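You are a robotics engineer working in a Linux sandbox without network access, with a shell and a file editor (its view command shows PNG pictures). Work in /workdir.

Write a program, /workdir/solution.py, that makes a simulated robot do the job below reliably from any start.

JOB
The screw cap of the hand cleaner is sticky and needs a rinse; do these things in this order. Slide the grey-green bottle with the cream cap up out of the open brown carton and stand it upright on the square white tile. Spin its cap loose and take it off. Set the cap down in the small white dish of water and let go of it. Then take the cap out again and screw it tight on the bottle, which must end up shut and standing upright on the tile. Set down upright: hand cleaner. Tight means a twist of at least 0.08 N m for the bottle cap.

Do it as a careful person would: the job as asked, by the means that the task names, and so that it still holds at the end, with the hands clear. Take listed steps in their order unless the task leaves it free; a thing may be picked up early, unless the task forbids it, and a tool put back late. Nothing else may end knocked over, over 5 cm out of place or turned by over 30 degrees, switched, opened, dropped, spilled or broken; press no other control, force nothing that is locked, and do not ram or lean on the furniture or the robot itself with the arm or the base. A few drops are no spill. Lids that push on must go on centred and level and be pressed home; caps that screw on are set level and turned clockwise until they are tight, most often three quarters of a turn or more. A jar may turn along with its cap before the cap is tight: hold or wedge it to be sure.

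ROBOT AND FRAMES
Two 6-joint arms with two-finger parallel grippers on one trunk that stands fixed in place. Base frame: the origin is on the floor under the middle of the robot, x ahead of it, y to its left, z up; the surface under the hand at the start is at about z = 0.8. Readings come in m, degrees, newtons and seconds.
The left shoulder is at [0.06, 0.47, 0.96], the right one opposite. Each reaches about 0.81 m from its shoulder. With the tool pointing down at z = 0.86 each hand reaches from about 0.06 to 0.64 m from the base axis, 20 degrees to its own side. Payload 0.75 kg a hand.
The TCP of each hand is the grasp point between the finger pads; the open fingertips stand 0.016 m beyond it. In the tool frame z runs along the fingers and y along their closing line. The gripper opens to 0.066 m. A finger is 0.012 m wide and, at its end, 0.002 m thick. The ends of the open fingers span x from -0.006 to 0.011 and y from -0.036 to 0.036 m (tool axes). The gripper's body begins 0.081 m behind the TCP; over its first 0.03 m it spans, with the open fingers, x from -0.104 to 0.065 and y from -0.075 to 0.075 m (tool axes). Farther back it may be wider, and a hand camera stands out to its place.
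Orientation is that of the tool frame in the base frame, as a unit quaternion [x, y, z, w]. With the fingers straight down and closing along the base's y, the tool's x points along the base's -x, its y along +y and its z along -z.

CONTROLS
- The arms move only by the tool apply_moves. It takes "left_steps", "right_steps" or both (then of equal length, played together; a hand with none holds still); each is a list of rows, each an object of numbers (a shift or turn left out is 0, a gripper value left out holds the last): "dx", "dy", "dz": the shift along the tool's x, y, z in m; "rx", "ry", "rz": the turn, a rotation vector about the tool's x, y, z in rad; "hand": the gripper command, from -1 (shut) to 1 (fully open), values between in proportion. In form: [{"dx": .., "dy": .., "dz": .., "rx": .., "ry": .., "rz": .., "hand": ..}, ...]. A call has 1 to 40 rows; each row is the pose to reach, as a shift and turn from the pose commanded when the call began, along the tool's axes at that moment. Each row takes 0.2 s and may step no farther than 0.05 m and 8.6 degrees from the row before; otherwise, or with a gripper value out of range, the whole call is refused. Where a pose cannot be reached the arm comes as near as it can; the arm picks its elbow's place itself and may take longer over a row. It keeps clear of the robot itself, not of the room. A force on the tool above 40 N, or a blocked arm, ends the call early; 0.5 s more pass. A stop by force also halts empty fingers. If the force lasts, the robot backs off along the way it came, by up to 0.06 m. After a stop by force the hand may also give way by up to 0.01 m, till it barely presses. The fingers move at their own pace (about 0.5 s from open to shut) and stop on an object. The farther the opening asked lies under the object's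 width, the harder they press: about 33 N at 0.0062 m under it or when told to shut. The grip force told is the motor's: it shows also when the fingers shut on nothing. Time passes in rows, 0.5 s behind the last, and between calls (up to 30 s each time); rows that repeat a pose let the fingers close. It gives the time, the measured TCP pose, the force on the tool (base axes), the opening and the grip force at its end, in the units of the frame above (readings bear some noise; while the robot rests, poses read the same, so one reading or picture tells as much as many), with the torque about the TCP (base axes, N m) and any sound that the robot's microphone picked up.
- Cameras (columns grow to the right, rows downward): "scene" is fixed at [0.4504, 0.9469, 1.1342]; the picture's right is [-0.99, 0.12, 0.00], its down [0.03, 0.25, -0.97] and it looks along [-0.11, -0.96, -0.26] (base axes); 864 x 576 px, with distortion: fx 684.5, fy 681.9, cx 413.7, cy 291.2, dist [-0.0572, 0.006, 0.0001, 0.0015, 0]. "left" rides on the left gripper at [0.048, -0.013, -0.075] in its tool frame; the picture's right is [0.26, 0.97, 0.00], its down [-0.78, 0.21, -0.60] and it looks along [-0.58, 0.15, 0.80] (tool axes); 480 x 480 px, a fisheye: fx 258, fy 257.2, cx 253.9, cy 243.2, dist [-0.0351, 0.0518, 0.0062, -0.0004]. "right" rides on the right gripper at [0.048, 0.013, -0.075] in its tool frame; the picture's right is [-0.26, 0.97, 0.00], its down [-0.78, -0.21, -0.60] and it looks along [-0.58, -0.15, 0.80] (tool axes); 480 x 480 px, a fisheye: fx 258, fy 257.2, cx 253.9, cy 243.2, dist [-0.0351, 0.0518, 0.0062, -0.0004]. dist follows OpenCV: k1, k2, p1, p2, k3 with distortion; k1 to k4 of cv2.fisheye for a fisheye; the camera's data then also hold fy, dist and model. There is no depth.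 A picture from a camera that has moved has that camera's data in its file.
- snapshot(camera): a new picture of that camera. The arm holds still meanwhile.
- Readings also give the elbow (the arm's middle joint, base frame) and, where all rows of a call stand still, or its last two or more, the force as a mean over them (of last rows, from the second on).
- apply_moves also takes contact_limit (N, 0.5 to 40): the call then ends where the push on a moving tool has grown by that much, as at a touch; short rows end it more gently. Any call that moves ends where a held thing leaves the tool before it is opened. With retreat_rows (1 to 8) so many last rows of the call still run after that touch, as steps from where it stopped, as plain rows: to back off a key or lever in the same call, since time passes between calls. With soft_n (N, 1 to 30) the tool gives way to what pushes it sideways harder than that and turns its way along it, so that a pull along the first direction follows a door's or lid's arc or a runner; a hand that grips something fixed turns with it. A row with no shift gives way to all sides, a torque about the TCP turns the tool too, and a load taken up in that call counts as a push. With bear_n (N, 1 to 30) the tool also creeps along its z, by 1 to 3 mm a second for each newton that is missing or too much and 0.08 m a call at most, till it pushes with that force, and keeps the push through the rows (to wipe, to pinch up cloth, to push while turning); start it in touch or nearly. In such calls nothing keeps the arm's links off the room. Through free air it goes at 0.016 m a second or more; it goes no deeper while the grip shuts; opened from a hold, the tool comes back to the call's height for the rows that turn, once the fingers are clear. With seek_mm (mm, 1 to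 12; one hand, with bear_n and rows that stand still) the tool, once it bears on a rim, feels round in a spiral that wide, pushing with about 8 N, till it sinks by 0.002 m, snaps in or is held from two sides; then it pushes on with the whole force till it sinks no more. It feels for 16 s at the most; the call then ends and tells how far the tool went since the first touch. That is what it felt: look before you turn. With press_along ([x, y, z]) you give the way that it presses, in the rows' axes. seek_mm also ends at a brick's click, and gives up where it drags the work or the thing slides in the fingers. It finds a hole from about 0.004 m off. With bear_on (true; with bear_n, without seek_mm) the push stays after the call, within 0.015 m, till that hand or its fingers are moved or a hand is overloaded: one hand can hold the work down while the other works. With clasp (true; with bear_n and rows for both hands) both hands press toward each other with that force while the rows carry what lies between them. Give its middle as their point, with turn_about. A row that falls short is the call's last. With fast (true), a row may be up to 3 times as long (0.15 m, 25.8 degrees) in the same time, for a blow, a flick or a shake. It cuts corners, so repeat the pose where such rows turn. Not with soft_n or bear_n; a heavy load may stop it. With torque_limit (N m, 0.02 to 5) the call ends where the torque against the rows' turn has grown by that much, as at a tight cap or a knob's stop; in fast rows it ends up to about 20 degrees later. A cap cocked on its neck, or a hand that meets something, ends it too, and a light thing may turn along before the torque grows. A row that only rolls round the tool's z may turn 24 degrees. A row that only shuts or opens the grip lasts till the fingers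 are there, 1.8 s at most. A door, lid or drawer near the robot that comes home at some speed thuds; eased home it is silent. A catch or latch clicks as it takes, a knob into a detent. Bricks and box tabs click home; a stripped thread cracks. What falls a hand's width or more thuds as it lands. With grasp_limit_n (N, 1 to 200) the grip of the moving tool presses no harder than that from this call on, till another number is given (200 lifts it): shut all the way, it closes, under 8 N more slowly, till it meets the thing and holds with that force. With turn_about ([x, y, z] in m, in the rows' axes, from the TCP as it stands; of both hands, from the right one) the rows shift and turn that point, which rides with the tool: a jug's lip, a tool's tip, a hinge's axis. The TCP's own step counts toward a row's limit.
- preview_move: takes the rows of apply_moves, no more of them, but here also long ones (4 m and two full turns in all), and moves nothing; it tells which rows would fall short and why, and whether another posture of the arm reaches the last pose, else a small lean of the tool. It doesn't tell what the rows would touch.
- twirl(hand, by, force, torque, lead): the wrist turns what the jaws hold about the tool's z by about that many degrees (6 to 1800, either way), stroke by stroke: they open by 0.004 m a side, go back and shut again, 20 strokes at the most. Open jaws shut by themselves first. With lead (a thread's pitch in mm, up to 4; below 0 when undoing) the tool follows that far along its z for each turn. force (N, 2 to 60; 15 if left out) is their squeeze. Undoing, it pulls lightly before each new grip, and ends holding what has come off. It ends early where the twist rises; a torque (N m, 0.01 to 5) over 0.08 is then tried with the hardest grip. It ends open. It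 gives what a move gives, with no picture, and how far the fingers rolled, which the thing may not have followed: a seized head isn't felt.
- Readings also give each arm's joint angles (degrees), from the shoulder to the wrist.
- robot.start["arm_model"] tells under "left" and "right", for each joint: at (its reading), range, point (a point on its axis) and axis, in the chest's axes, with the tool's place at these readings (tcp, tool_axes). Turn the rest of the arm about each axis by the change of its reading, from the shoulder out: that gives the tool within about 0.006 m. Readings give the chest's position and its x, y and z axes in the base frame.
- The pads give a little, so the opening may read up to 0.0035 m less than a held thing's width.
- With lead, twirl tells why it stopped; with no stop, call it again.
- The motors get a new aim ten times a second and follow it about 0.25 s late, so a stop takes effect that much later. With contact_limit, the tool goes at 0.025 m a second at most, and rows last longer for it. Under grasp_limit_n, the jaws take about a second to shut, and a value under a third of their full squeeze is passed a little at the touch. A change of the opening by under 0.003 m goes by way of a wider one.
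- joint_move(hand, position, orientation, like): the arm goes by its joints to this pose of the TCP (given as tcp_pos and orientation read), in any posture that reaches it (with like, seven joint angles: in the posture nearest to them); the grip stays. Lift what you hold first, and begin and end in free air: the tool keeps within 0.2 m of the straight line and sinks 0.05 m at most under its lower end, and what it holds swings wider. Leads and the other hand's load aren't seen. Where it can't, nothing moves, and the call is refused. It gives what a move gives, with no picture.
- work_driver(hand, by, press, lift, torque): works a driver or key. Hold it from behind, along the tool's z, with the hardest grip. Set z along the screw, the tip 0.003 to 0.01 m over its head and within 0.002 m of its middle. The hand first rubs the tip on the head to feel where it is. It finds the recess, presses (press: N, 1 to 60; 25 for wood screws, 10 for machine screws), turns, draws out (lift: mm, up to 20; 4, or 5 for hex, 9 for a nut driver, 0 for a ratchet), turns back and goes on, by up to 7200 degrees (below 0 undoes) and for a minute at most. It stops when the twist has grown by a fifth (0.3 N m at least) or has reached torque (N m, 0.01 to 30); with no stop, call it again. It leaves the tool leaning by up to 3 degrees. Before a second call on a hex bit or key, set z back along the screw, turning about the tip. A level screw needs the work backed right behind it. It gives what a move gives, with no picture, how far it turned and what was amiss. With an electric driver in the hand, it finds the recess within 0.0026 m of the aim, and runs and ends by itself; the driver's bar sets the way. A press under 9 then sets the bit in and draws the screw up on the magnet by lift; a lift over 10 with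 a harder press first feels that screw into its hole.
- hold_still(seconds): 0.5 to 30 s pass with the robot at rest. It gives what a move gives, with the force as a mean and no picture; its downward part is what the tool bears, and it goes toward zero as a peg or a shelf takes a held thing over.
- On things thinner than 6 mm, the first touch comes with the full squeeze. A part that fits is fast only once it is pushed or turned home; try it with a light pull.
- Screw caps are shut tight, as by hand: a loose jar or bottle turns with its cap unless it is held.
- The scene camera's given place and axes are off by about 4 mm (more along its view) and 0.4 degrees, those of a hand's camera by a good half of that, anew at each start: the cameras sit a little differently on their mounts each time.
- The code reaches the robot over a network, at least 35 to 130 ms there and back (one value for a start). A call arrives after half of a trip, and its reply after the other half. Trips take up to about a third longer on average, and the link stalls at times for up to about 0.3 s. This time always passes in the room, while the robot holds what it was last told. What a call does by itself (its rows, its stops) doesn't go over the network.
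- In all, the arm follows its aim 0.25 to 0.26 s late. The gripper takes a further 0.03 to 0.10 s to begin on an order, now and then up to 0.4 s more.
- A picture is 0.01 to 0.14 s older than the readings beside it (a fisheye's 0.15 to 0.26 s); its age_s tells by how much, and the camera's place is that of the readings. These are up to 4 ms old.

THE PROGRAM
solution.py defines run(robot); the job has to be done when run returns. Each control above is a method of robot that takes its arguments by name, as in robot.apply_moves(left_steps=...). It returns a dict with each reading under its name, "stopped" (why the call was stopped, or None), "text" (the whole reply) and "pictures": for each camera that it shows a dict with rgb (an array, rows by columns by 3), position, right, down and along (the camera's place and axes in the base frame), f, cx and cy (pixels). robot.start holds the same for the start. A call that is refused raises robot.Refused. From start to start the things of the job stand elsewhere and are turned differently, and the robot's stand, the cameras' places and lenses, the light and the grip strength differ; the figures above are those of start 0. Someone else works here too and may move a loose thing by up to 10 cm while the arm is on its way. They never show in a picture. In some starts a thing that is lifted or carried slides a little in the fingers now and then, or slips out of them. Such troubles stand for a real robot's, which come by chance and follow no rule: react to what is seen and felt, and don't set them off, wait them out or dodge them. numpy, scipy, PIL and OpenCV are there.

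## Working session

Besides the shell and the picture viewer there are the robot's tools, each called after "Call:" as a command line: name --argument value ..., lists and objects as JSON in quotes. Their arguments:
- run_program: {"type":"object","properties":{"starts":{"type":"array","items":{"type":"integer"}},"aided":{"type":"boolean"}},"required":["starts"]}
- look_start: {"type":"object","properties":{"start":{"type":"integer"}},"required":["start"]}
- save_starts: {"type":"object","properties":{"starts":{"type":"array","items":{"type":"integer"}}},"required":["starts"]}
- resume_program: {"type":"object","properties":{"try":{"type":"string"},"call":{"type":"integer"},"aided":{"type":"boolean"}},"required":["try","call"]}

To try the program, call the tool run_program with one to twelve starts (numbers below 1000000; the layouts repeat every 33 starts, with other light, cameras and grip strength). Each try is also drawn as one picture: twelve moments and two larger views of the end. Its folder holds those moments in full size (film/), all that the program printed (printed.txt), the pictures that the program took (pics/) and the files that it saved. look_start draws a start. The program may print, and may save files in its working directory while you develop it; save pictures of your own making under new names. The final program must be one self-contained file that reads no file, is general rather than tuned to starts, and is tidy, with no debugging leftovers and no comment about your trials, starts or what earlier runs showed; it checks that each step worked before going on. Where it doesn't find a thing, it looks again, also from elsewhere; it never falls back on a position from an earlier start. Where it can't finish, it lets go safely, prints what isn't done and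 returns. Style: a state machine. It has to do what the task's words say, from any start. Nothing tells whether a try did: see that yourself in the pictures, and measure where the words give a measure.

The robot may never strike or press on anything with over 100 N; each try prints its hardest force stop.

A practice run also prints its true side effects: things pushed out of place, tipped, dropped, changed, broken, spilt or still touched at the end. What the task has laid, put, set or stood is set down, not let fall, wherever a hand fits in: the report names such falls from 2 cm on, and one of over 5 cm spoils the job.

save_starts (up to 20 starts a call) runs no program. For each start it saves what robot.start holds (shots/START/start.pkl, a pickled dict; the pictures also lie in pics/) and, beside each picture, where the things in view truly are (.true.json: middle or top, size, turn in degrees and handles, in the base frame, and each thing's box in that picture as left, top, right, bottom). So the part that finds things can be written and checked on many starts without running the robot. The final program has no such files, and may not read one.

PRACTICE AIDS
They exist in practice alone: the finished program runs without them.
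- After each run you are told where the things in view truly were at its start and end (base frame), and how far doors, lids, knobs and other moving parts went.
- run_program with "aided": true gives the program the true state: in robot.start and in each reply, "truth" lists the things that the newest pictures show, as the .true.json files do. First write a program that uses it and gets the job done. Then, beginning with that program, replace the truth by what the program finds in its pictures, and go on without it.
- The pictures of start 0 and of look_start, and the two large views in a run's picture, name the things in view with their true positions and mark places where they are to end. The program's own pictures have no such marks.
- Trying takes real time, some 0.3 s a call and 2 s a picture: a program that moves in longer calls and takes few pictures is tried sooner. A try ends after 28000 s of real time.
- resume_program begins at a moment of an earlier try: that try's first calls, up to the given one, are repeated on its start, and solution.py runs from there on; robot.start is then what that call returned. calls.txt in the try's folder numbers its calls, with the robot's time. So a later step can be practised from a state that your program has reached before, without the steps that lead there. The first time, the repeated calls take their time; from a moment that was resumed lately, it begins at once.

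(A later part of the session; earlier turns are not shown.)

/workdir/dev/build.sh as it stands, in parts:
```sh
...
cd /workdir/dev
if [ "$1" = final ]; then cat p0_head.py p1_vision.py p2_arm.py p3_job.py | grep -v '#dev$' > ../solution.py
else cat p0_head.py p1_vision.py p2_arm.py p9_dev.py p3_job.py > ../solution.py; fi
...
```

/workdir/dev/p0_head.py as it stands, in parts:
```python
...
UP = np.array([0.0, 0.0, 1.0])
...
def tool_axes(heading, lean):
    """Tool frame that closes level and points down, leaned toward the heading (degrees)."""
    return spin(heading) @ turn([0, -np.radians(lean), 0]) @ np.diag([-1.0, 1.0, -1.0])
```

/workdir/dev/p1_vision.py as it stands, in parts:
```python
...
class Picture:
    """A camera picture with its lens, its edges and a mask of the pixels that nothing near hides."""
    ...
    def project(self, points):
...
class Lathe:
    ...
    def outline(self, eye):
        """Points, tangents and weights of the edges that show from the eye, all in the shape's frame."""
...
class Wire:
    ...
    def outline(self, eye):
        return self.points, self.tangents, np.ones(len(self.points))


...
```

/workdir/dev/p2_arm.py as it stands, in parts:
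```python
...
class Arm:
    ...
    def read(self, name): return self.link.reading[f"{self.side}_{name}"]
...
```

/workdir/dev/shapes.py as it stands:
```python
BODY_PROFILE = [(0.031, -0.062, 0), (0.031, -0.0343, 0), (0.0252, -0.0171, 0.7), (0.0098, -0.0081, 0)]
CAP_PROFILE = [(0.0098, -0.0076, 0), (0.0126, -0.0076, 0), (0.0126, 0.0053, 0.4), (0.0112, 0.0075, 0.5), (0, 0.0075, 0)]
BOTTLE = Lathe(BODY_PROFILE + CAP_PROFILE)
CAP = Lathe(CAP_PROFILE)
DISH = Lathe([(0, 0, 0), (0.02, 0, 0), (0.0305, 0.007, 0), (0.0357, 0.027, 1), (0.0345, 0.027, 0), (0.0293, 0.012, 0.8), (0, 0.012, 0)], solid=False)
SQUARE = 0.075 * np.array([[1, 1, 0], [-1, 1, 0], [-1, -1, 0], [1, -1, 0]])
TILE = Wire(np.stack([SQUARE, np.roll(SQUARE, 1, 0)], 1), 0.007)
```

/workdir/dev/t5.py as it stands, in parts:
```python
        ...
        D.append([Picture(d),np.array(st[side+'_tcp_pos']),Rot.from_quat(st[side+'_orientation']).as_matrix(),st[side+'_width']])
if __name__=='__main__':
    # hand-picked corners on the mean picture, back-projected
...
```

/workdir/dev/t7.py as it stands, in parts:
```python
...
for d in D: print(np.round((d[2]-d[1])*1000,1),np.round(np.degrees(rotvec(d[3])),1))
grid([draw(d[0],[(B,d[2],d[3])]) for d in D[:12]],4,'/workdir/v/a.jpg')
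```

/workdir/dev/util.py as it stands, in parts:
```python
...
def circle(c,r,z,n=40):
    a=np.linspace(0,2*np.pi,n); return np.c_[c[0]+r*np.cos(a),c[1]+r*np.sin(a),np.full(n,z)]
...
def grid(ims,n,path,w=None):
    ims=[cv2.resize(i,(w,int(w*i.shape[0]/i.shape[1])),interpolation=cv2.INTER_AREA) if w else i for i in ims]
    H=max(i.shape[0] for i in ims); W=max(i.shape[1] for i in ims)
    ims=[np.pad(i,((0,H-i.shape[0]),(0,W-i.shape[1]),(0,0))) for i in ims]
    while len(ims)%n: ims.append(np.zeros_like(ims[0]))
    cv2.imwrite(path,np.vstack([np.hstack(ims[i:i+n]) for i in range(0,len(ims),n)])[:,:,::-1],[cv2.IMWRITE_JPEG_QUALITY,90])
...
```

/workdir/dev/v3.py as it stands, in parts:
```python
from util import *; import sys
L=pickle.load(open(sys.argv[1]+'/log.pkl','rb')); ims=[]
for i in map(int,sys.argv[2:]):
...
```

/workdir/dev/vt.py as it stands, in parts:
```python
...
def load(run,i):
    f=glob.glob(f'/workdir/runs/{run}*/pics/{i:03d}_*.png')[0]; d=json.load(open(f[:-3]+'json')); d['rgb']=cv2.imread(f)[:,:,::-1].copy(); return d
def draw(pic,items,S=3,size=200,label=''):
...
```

```bash
cd /workdir; cut -c1-190 runs/014_start30/out.txt | grep -v "^ " | sed 's/  */ /g'
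```

```text
[0] == survey 0.0
[3] mount [ 3.4 -0.4 1.2] 0.88
[4] scan TILE [9.8 5.1 4.6 4.3 4. 3.9] [445.7 112.8 806.1] {'cap': [0.545, -0.062, 0.936], 'tile': [0.457, 0.126, 0.803], 'dish': [0.553, 0.417, 0.813]}
[4] scan DISH [8.2 5.5 5.5 4.7 4.4 4.3] [541.4 398.2 797.9] {'cap': [0.545, -0.062, 0.936], 'tile': [0.457, 0.126, 0.803], 'dish': [0.553, 0.417, 0.813]}
[5] scan TILE [8.4 6.4 5.9 4.8 4.5 4.1] [439.4 123.6 798.7] {'cap': [0.545, -0.062, 0.936], 'tile': [0.457, 0.126, 0.803], 'dish': [0.553, 0.417, 0.813]}
[6] scan BOTTLE [7.1 7. 6.9 2.3 2. 2. ] [538.1 -61.9 939.8] {'cap': [0.545, -0.062, 0.936], 'tile': [0.457, 0.126, 0.803], 'dish': [0.553, 0.417, 0.813]}
[6] == pick_bottle 6.3
[9] see BOTTLE 0.66 at [549.1 -57.9 937.8] tilt [-0.2 0.4] in hand [ 3.8 -2.8 167.5] B[545 -62 869] y66 t0 C[545 -62 936] y66 t0
[12] see BOTTLE 0.76 at [551.7 -54.3 938.9] tilt [-0.9 -0.3] in hand [ 8.3 4.5 55.1] B[545 -62 869] y66 t0 C[545 -62 936] y66 t0
[15] see BOTTLE 0.79 at [551.5 -54.1 938.1] tilt [-0.7 0. ] in hand [ 5.2 0.3 20.2] B[545 -62 869] y66 t0 C[545 -62 936] y66 t0
[19] see BOTTLE 0.73 at [551.8 -54.2 938.2] tilt [-0.6 0. ] in hand [4.2 0.2 6.2] B[545 -62 869] y66 t0 C[545 -62 936] y66 t0
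[21] lift 0.02 [-1.3 0.3 16.8]
[22] lift 0.02 [ -0.6 2.7 109.5]
[22] == stand_bottle 32.5
[23] see BOTTLE 0.59 at [ 551.1 -51.6 1047.4] tilt [-1. -0.9] in hand [4.7 0.7 6.3] B[548 -58 978] y66 t1 C[ 547 -57 1045] y66 t1
[25] down 0.11 [ -0.3 3. 120.9] [ 12.9 -12.1 -3.4] B[439 113 992] y68 t2 C[ 437 114 1059] y68 t2
[27] scan TILE [7. 4.8 4.8 4.7 4.4 4.1] [528.1 -64.2 824.1] {'cap': [0.435, 0.11, 0.979], 'tile': [0.457, 0.126, 0.803], 'dish': [0.553, 0.417, 0.813]}
[28] down 0.03 [ 0. 1.8 40.8] [0.7 0.4 4.4] B[434 110 911] y66 t1 C[435 110 978] y66 t1
[30] down 0.01 [0.1 0.2 8. ] [0.1 2.1 2.9] B[432 108 879] y65 t2 C[434 108 946] y65 t2
[32] down 0.0 [-0.2 -0.6 0.7] [0.8 2. 5.8] B[431 107 872] y65 t2 C[434 107 939] y65 t2
[34] down -0.01 [ 0.6 -1.8 0.6] [-2. -0.3 8.9] B[432 106 872] y65 t2 C[435 106 939] y65 t2
[36] == face_bottle 47.4
[39] see BOTTLE 0.88 at [426.9 103. 937. ] tilt [-1.8 1.6] in hand [ 4.4 -18.5 73.8] B[429 106 871] y65 t0 C[429 106 938] y65 t0
[39] scan TILE [6.3 6.3 5.5 5.3 3.8 3.7] [451. 117. 804.7] {'cap': [0.429, 0.106, 0.938], 'tile': [0.457, 0.126, 0.803], 'dish': [0.553, 0.417, 0.813]}
[39] on tile [-28.8 -16.5 0.1] [-0.7 0.2 0. ]
[42] see BOTTLE 0.84 at [428. 103.7 937.1] tilt [-1.9 1.6] in hand [ 1.5 0.9 43.5] B[429 106 871] y65 t0 C[429 106 938] y65 t0
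[45] see BOTTLE 0.84 at [428.5 104.7 937.1] tilt [-2. 1.6] in hand [ 0.5 2.3 25.2] B[429 106 871] y65 t0 C[429 106 938] y65 t0
[45] == unscrew 59.0
[49] see CAP 0.79 at [429.1 104.2 937.5] tilt [-1.9 1.6] in hand [ 0.2 0.3 11.5] B[429 106 871] y65 t0 C[429 106 938] y65 t0
[49] see BODY 0.77 at [429.2 104.3 937.4] tilt [-1.9 1.6] in hand [ 0.3 0.5 11.6] B[429 106 871] y65 t0 C[429 106 938] y65 t0
[49] gap [-0.2 -0.1 0.1]
[50] pressed 10 [-4.6 4.6 15.8] [ 0. -0.1 -0.5] 0.02
[51] twisted 0.08 [ 5.4 -4.1 20.8] [ 1.1 1.1 -0.6] 0.02
[56] see CAP 0.78 at [429.4 104.1 938. ] tilt [-1.9 1.6] in hand [ 0.7 0.7 10.3] B[430 107 871] y66 t0 C[430 107 939] y135 t0
[56] see BODY 0.77 at [429.5 104.3 937.4] tilt [-2. 1.6] in hand [ 0.9 0.9 10.8] B[430 107 871] y66 t0 C[430 107 939] y135 t0
[56] gap [-0.2 -0.2 0.5]
[57] pressed 4 [-4.9 3.5 7.9] [ 0.2 0.5 -0.1] 0.02
[58] twisted 0.05 [-4.8 6.6 5. ] [1.3 1.8 0.4] 0.02
[63] see CAP 0.79 at [428.9 104.7 938.5] tilt [-1.9 1.6] in hand [ 1.5 -0.6 12. ] B[429 107 871] y66 t0 C[429 107 939] y-153 t0
[63] see BODY 0.75 at [429.1 104.9 937.4] tilt [-2. 1.6] in hand [ 1.7 -0.4 13. ] B[429 107 871] y66 t0 C[429 107 939] y-153 t0
[63] gap [-0.2 -0.2 1.1]
[64] pressed 4 [-1.9 0.7 9. ] [-0.1 -0.8 -0.3] 0.02
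[65] twisted 0.03 [ 1.6 0.2 11.3] [2.2 1.4 0.1] 0.02
[68] see CAP 0.82 at [429.2 104.5 939.1] tilt [-1.9 1.6] in hand [ 1. 1. 11.7] B[430 107 871] y67 t0 C[430 107 940] y-81 t0
[68] see BODY 0.78 at [429.4 104.6 937.5] tilt [-2. 1.6] in hand [ 1.2 1.2 13.3] B[430 107 871] y67 t0 C[430 107 940] y-81 t0
[68] gap [-0.2 -0.2 1.6]
[69] pressed 4 [ 2.7 -1.4 11.6] [ 0. -0.2 -0.1] 0.02
[70] twisted 0.03 [-10.6 11. 4.5] [-0.1 2. 0.5] 0.02
[74] see CAP 0.8 at [427.5 105.2 939.9] tilt [-1.9 1.6] in hand [ 2. -0.8 11.7] B[428 108 871] y70 t0 C[428 108 940] y-10 t0
[74] see BODY 0.77 at [427.6 105.3 937.7] tilt [-2. 1.6] in hand [ 2.2 -0.6 13.9] B[428 108 871] y70 t0 C[428 108 940] y-10 t0
[74] gap [-0.2 -0.2 2.2]
[75] pressed 4 [-14.3 13.3 4.2] [ 0.3 0.5 -0.4] 0.02
[76] twisted 0.05 [ 8.9 -7.9 17.5] [2.9 2.7 0. ] 0.02
[81] see CAP 0.8 at [428.7 105.4 940.4] tilt [-1.9 1.6] in hand [ 0.4 1.3 11. ] B[429 108 871] y70 t0 C[429 108 941] y63 t0
[81] see BODY 0.78 at [428.8 105.5 937.4] tilt [-2. 1.6] in hand [ 0.5 1.5 13.9] B[429 108 871] y70 t0 C[429 108 941] y63 t0
[81] gap [-0.2 -0.1 2.9]
[82] pressed 4 [ 8.9 -9.8 15.8] [ 0.4 0.6 -0.2] 0.02
[83] twisted 0.02 [-5.8 7.7 5.5] [1.4 2.5 0.1] 0.02
[88] see CAP 0.76 at [427.6 107.3 940.6] tilt [-2. 1.6] in hand [ 3.6 0.4 10.6] B[429 108 871] y71 t0 C[428 109 941] y135 t0
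[88] see BODY 0.81 at [428. 107.2 937.5] tilt [-2. 1.6] in hand [ 3.3 0.7 13.8] B[429 108 871] y71 t0 C[428 109 941] y135 t0
[88] gap [-0.5 0. 3.1]
[90] see CAP 0.74 at [427.6 107. 940.7] tilt [-2. 1.6] in hand [ 1.1 0.5 11.7] B[429 108 871] y71 t0 C[428 109 941] y135 t0
[90] see BODY 0.79 at [428.1 106.8 937.6] tilt [-2. 1.6] in hand [ 0.6 0.8 14.8] B[429 108 871] y71 t0 C[428 109 941] y135 t0
[90] gap [-0.5 0.1 3.1]
[93] see CAP 0.6 at [427.8 107.7 956.6] tilt [-2. 1.6] in hand [ 1.5 -0.1 11.7] B[429 108 871] y71 t0 C[429 109 956] y136 t0
[93] see BODY 0.83 at [427.4 106.2 937.7] tilt [-2. 1.6] in hand [ 0.7 -0.5 30.7] B[429 108 871] y71 t0 C[429 109 956] y136 t0
[93] gap [-0. 0.9 19. ]
[94] == find_dish 144.4
[96] scan DISH [9. 5.1 5.1 4.3 4.2 3.7] [551.6 412.9 803.1] {'cap': [0.456, 0.41, 0.989], 'tile': [0.457, 0.126, 0.803], 'dish': [0.553, 0.417, 0.813]}
[96] room -135 13.02 877 [67.5 15.7] [ 67. -42.]
[98] == dip_cap 156.8
[101] see DISH 0.82 at [554.4 407.2 797.7] tilt [-2.6 -0. ] in hand [ 2.8 6.9 179.2] B[429 108 871] y71 t0 C[553 421 965] y39 t3
[104] see DISH 0.77 at [553.4 411.6 797.2] tilt [-2.6 0. ] in hand [ 6.7 -2.8 92. ] B[429 108 871] y71 t0 C[554 411 877] y38 t3
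[108] see DISH 0.71 at [553.3 413.8 798.5] tilt [-2.6 0.3] in hand [ 2.4 -0.3 48.4] B[429 108 871] y71 t0 C[554 415 835] y38 t3
[110] see DISH 0.59 at [553.9 414.9 799.3] tilt [-2.3 -0.2] in hand [ 2.8 0. 30.5] B[429 108 871] y71 t0 C[553 415 818] y37 t2
[112] dipped [-0.4 0.6 12.3] B[429 108 871] y71 t0 C[554 415 812] y37 t3
[114] == fetch_cap 174.6
[115] see CAP 0.79 at [552.6 408.5 807.3] tilt [-2.6 0.1] in hand [-1.9 5.8 50.7] B[429 108 871] y71 t0 C[553 415 811] y37 t0
[119] see CAP 0.64 at [550.9 409.2 805.2] tilt [-2.6 0. ] in hand [ 1.4 -1.1 27.8] B[429 108 871] y71 t0 C[553 415 811] y37 t0
[123] !!MOVED dish [0.553, 0.417, 0.813] [0.556, 0.415, 0.814]
[123] see CAP 0.64 at [553.8 404.7 805.1] tilt [-2.6 0.1] in hand [-1.2 2.9 17.1] B[429 108 871] y71 t0 C[557 411 812] y36 t3
[127] see CAP 0.65 at [555.6 403.1 804.4] tilt [-2.6 0.1] in hand [-1. 2.8 16.9] B[429 108 871] y71 t0 C[558 409 812] y36 t2
[129] !! stopped in row 3 (left hand): the force on the tool passed its limit at 46 N (the readings are from after the stop); the commanded pose is now the measured one
[130] !!MOVED dish [0.558, 0.413, 0.814] [0.561, 0.41, 0.814]
[130] see CAP 0.63 at [558.7 399.7 804.2] tilt [-2.5 0.1] in hand [-1.9 3.4 17.7] B[429 108 871] y71 t0 C[562 406 812] y36 t2
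[134] == seat_cap 197.7
[139] see CAP 0.21 at [427.1 108.7 966.6] tilt [-2.2 1.7] in hand [ 0.6 0.7 18.4] B[429 108 871] y71 t0 C[425 113 976] y134 t1
[139] Traceback (most recent call last):
<run_path>.Lost
```

```bash
cd /workdir/dev; python - <<'E'
import pickle
log,fits=pickle.load(open('/workdir/runs/014_start10/log.pkl','rb'))
for n,name,r in log:
    if n in (25,26,28): print(n,r['text'][:1500],'\n')
E
sed -n 24,30p ../runs/014_start10/calls.txt | cut -c1-300
cat > rv.py <<'E'
import sys,os
from util import *
src=''.join(open(f'/workdir/dev/{f}').read() for f in ('p0_head.py','p1_vision.py')); exec(src)
def load(run,i):
    f=glob.glob(f'/workdir/runs/{run}*/pics/{i:03d}_*.png')[0]; d=json.load(open(f[:-3]+'json')); d['rgb']=cv2.imread(f)[:,:,::-1].copy(); return d
def draw(pic,items,label='',zoom=1.3,W=480):
    uv=[pic.project(sh.outline((pic.eye-p)@R)[0]@R.T+p) for sh,p,R in items]
    if uv and zoom: a=np.vstack(uv); c=(a.min(0)+a.max(0))/2; size=int(max(np.ptp(a,axis=0).max()*zoom,140))
    else: c=np.array(pic.free.shape[::-1])/2; size=pic.free.shape[1]
    S=W/size; M=np.array([[S,0,W/2-S*c[0]],[0,S,W/2-S*c[1]]]); rgb=pic.data['rgb'].copy(); rgb[...,2]=np.where(pic.free==0,np.minimum(255,rgb[...,2].astype(int)+30),rgb[...,2])
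    im=cv2.warpAffine(rgb,M,(W,W),flags=cv2.INTER_CUBIC)
    for u,col in zip(uv,[(255,0,0),(0,255,255),(255,0,255),(0,0,255)]):
        for q in u@M[:,:2].T+M[:,2]: cv2.circle(im,(int(round(q[0])),int(round(q[1]))),1,col,-1)
    cv2.putText(im,label,(5,20),0,0.6,(0,255,0),2); return im
def restore(run,n,fits):
    pic=Picture(load(run,n)); F=[f for f in fits if f[0]==n]
    if F: pic.eye=F[0][2]; pic.free=np.unpackbits(F[0][4]).reshape(pic.free.shape)
    return pic,F
if __name__=='__main__':
    ims=[]
    for a in sys.argv[1:]:
        if '_' in a: run=a; log,fits=pickle.load(open(glob.glob(f'/workdir/runs/{run}*')[0]+'/log.pkl','rb')); continue
        n=int(a.rstrip('w')); pic,F=restore(run,n,fits)
        ims.append(draw(pic,[(globals()[f[1]],f[5],f[6]) for f in F if f[1]],f'{n} '+' '.join(f'{f[7]:.2f}' for f in F),0 if a[-1]=='w' else 1.3))
    grid(ims,4,'/workdir/v/a.jpg')
E
python rv.py 014_start30 27w 96w 110 115 119 123 130 139
```

```text
25 time: 34.7
left_tcp_pos: [0.549, -0.0452, 0.948]
left_orientation: [0.327, 0.762, -0.217, 0.514]
left_wrist_force: [-4.6, 2.1, 3.8]
left_ft_torque: [-0.12, -0.22, 0.28]
left_width: 0.0232
left_grip_force: 32.8
left_joint angles: [46.6, 43.1, 0.0, 69.5, -131.0, 0.6, 130.9]
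left_elbow: [0.231, 0.2889, 1.1381]
left hand out of reach, approached as far as the arm can: row 1 (row 1: the arm can't take that pose from this posture; short by 0.026 m and 1.0 degrees)
right_tcp_pos: [0.2793, -0.1824, 1.1538]
right_orientation: [-0.458, 0.834, 0.149, 0.27]
right_wrist_force: [2.3, 3.9, 2.3]
right_ft_torque: [-0.09, 0.01, -0.05]
right_width: 0.0659
right_grip_force: 0.0
right_joint angles: [50.3, -20.6, 0.0, 100.3, 4.7, 64.8, -7.8]
right_elbow: [0.028, -0.509, 1.2619]
left joints allow a turn about the tool's z of: [350.0, -160.0]
chest position: [0.0001, -0.0001, 0.9599]
chest axes: [[1.0, 0.0, 0.0], [0.0, 1.0, 0.0], [0.0, 0.0, 1.0]] 

26 time: 35.7
left_tcp_pos: [0.5491, -0.0452, 0.948]
left_orientation: [0.327, 0.762, -0.217, 0.515]
left_wrist_force: [-1.0, -0.5, 1.8]
left_ft_torque: [-0.08, -0.16, 0.2]
left_width: 0.0232
left_grip_force: 33.3
left_joint angles: [46.6, 43.1, 0.0, 69.5, -131.1, 0.6, 130.8]
left_elbow: [0.231, 0.2889, 1.1381]
left hand out of reach, approached as far as the arm can: row 1 (row 1: the arm can't take that pose from this posture; short by 0.006 m and 0.0 degrees)
right_tcp_pos: [0.2793, -0.1824, 1.1538]
right_orientation: [-0.458, 0.834, 0.149, 0.27]
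right_wrist_force: [1.8, 3.6, 2.2]
right_ft_torque: [-0.1, 0.04, -0.03]
right_width: 0.0659
right_grip_force: 0.1
right_joint angles: [50.3, -20.7, 0.0, 100.3, 4.7, 64.8, -7.8]
right_elbow: [0.028, -0.509, 1.2619]
left joints allow a turn about the tool's z of: [350.0, -160.0]
chest position: [0.0001, -0.0001, 0.9599]
chest axes: [[1.0, 0.0, 0.0], [0.0, 1.0, 0.0], [0.0, 0.0, 1.0]] 

28 time: 39.9
left_tcp_pos: [0.5326, 0.1212, 1.034]
left_orientation: [0.266, 0.795, -0.168, 0.519]
left_wrist_force: [14.8, -10.0, -8.7]
left_mean force: [14.17, -10.19, -8.89]
left_ft_torque: [-0.06, -0.18, 0.3]
left_width: 0.0232
left_grip_force: 32.8
left_joint angles: [36.4, 14.0, 0.0, 99.9, -127.2, 0.0, 126.6]
left_elbow: [0.165, 0.3921, 1.2371]
right_tcp_pos: [0.2792, -0.1825, 1.1541]
right_orientation: [-0.458, 0.834, 0.149, 0.271]
right_wrist_force: [2.1, 2.6, 0.0]
right_mean force: [2.03, 3.09, 0.9]
right_ft_torque: [-0.05, -0.01, -0.02]
right_width: 0.0659
right_grip_force: 0.0
right_joint angles: [50.3, -20.7, 0.0, 100.3, 4.7, 64.8, -7.9]
right_elbow: [0.028, -0.509, 1.2619]
left joints allow a turn about the tool's z of: [230.0, -180.0]
chest position: [0.0001, -0.0001, 0.9599]
chest axes: [[1.0, 0.0, -0.0001], [0.0, 1.0, 0.0], [0.0001, 0.0, 1.0]] 

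24 33.8 s apply_moves
25 34.7 s apply_moves
26 35.7 s apply_moves
27 35.8 s snapshot
28 39.9 s apply_moves
29 40.0 s snapshot
30 40.9 s apply_movesTraceback (most recent call last):
  File "/workdir/dev/rv.py", line 23, in <module>
    n=int(a.rstrip('w')); pic,F=restore(run,n,fits)
                                ~~~~~~~^^^^^^^^^^^^
  File "/workdir/dev/rv.py", line 16, in restore
    pic=Picture(load(run,n)); F=[f for f in fits if f[0]==n]
                ~~~~^^^^^^^
  File "/workdir/dev/rv.py", line 5, in load
    f=glob.glob(f'/workdir/runs/{run}*/pics/{i:03d}_*.png')[0]; d=json.load(open(f[:-3]+'json')); d['rgb']=cv2.imread(f)[:,:,::-1].copy(); return d
      ~~~~~~~~~~~~~~~~~~~~~~~~~~~~~~~~~~~~~~~~~~~~~~~~~~~~~^^^
IndexError: list index out of range
```

View /workdir/v/a.jpg

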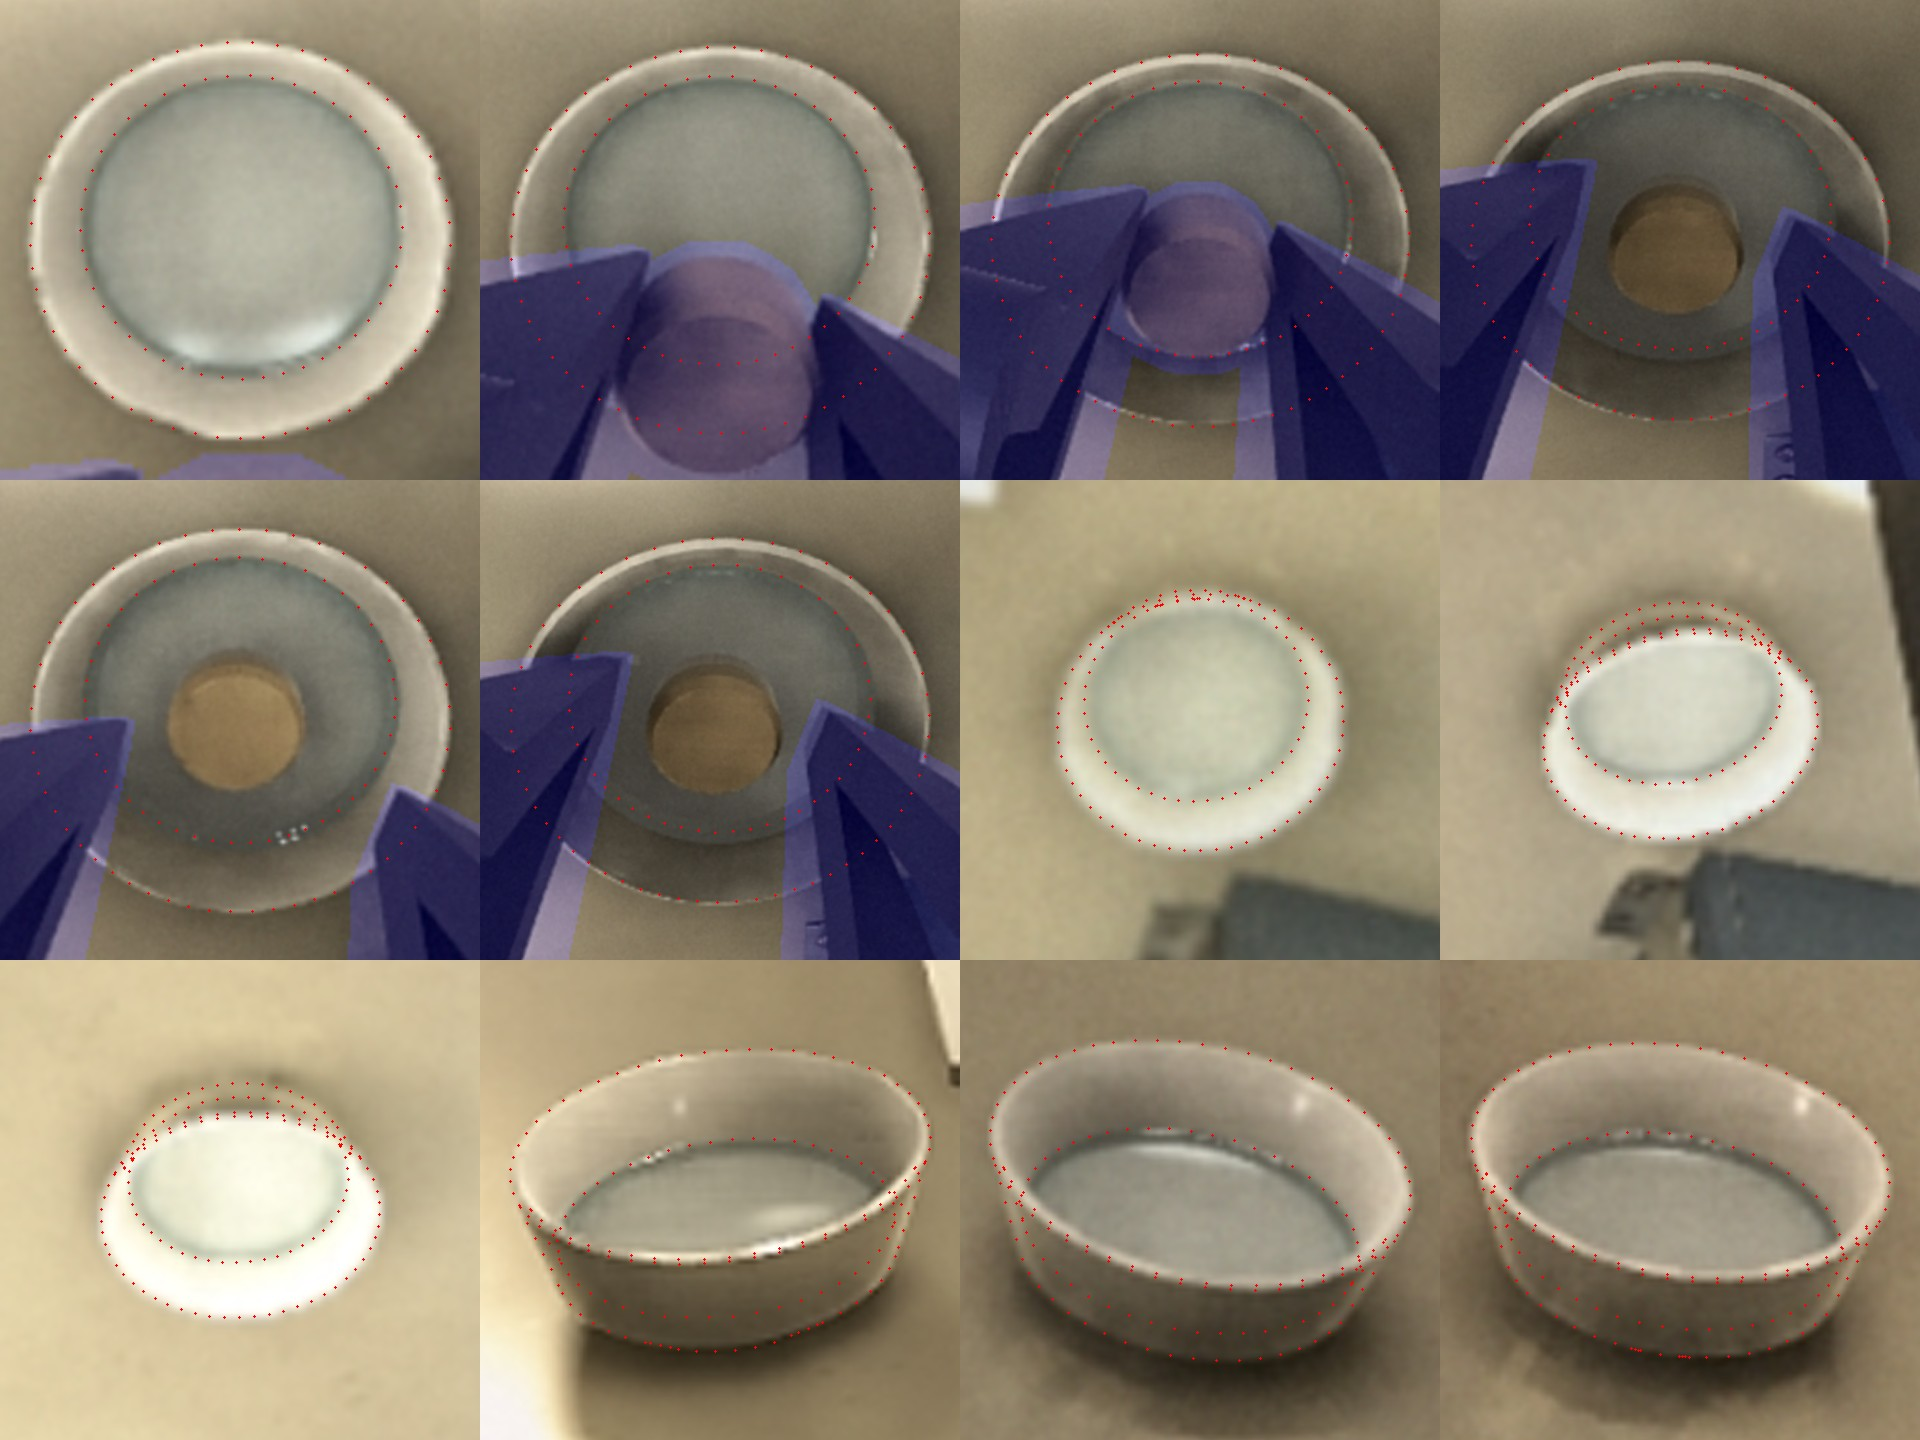

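```bash
cd /workdir/dev; ls ../runs/014_start30/pics | grep png | head -14 | tr '\n' ' '; cat > t10.py <<'E'
from vt import *
import collections
sh=np.array([0.06,0.47,0.96]); C=collections.defaultdict(list)
for s in range(33):
    T={}
    for c in ('scene','left','right'):
        for t in json.load(open(f'/workdir/shots/{s}/pics/000_{c}.true.json'))['things']: T.setdefault(t['name'],np.array(t.get('centre',t.get('top'))))
    C[tuple(T['bottle cap'][:2])].append((s,round(float(np.linalg.norm(T['baking tile'][:2]-sh[:2])),2)))
def wrist(d,z,lean,h):
    G=tool_axes(h,lean); w=np.array([d,0,z-0.96])-0.209*G[:,2]; n=np.linalg.norm(w); r=np.hypot(*w[:2])
    if n>0.605: return n,np.nan,np.nan
    slope=np.arccos((n*n+0.3**2-0.306**2)/(2*n*0.3))-np.arctan2(w[2],r); e=np.r_[w[:2]/r,0]
    f=e*np.cos(slope)-UP*np.sin(slope); dn=-e*np.sin(slope)-UP*np.cos(slope); lat=np.cross(dn,f)
    return n,np.degrees(np.arccos(f@G[:,2])),np.degrees(np.arctan2(lat@G[:,2],dn@G[:,2]))
for k,v in C.items():
    d=np.linalg.norm(np.array(k)-sh[:2]); print(k,round(d,3),v)
for d in (0.66,0.69,0.715,0.73,0.745,0.76):
    print(d,' | '.join(f'l{l}: '+' '.join('%.3f %3.0f'%wrist(d,z,l,0)[:2] for z in (0.936,1.046)) for l in (40,45,50,55,60,65)))
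for l in (45,55,60):
  for h in (0,25):
    print('tile lean',l,'h',h,' | '.join(f'{d}: '+' '.join('%3.0f/%4.0f'%wrist(d,z,l,h)[1:] for z in (1.046,0.938)) for d in (0.41,0.5,0.6)))
E
python t10.py
```

```text
000_left.png 000_right.png 000_scene.png 004_left.png 005_left.png 006_right.png 007_scene.png 011_left.png 014_left.png 018_left.png 023_left.png 028_left.png 030_left.png 033_right.png (np.float64(0.495), np.float64(-0.012)) 0.649 [(0, 0.41), (3, 0.45), (11, 0.55), (25, 0.44), (31, 0.55)]
(np.float64(0.495), np.float64(-0.112)) 0.727 [(1, 0.52), (2, 0.49), (4, 0.58), (12, 0.53), (18, 0.6)]
(np.float64(0.495), np.float64(-0.062)) 0.687 [(5, 0.48), (6, 0.59), (7, 0.5), (8, 0.58), (9, 0.48), (14, 0.58), (15, 0.54), (16, 0.59), (17, 0.46), (19, 0.57), (20, 0.53), (24, 0.55), (26, 0.49), (28, 0.55), (29, 0.51), (32, 0.53)]
(np.float64(0.545), np.float64(-0.062)) 0.72 [(10, 0.63), (21, 0.63), (23, 0.57), (27, 0.59), (30, 0.53)]
(np.float64(0.545), np.float64(-0.112)) 0.758 [(13, 0.61), (22, 0.6)]
0.66 l40: 0.543  38 0.580  58 | l45: 0.527  29 0.563  48 | l50: 0.512  20 0.546  38 | l55: 0.498  11 0.530  29 | l60: 0.486   2 0.515  20 | l65: 0.475   6 0.502  11
0.69 l40: 0.572  44 0.608 nan | l45: 0.556  34 0.590  55 | l50: 0.541  25 0.574  44 | l55: 0.528  16 0.558  33 | l60: 0.515   7 0.543  24 | l65: 0.505   2 0.530  15
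0.715 l40: 0.596  53 0.631 nan | l45: 0.581  40 0.614 nan | l50: 0.566  30 0.597  52 | l55: 0.552  20 0.581  39 | l60: 0.540  11 0.567  29 | l65: 0.530   3 0.554  19
0.73 l40: 0.611 nan 0.644 nan | l45: 0.595  46 0.627 nan | l50: 0.580  34 0.611 nan | l55: 0.567  24 0.596  44 | l60: 0.555  14 0.581  32 | l65: 0.544   5 0.568  22
0.745 l40: 0.626 nan 0.658 nan | l45: 0.610 nan 0.641 nan | l50: 0.595  40 0.625 nan | l55: 0.582  28 0.610 nan | l60: 0.570  18 0.595  38 | l65: 0.559   9 0.582  26
0.76 l40: 0.640 nan 0.672 nan | l45: 0.625 nan 0.655 nan | l50: 0.610 nan 0.639 nan | l55: 0.597  34 0.624 nan | l60: 0.585  22 0.610 nan | l65: 0.574  13 0.597  32
tile lean 45 h 0 0.41:  31/   0   8/   0 | 0.5:  32/   0  12/   0 | 0.6:  39/   0  21/   0
tile lean 45 h 25 0.41:  45/ -38  30/ -61 | 0.5:  44/ -35  30/ -54 | 0.6:  50/ -30  35/ -41
tile lean 55 h 0 0.41:  16/   0   9/ 180 | 0.5:  16/   0   5/ 180 | 0.6:  22/   0   4/   0
tile lean 55 h 25 0.41:  39/ -58  32/ -90 | 0.5:  37/ -55  30/ -85 | 0.6:  39/ -47  30/ -69
tile lean 60 h 0 0.41:   8/   0  18/ 180 | 0.5:   8/   0  13/ 180 | 0.6:  13/   0   5/ 180
tile lean 60 h 25 0.41:  38/ -70  37/-102 | 0.5:  35/ -68  32/ -99 | 0.6:  36/ -58  30/ -84
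```

```bash
cd /workdir/dev; python - <<'E'
s=open('rv.py').read()
s=s.replace("    f=glob.glob(f'/workdir/runs/{run}*/pics/{i:03d}_*.png')[0]; d=","    D=glob.glob(f'/workdir/runs/{run}*')[0]; snaps=[int(l.split()[0]) for l in open(D+'/calls.txt') if 'snapshot' in l]\n    f=[f for f in sorted(glob.glob(D+'/pics/*.png'),key=lambda f:int(os.path.basename(f).split('_')[0])) if '/000_' not in f][snaps.index(i)]; d=")
open('rv.py','w').write(s)
E
python rv.py 014_start30 27w 96w 110 115 119 123 130 139
```

```text
(no output)
```

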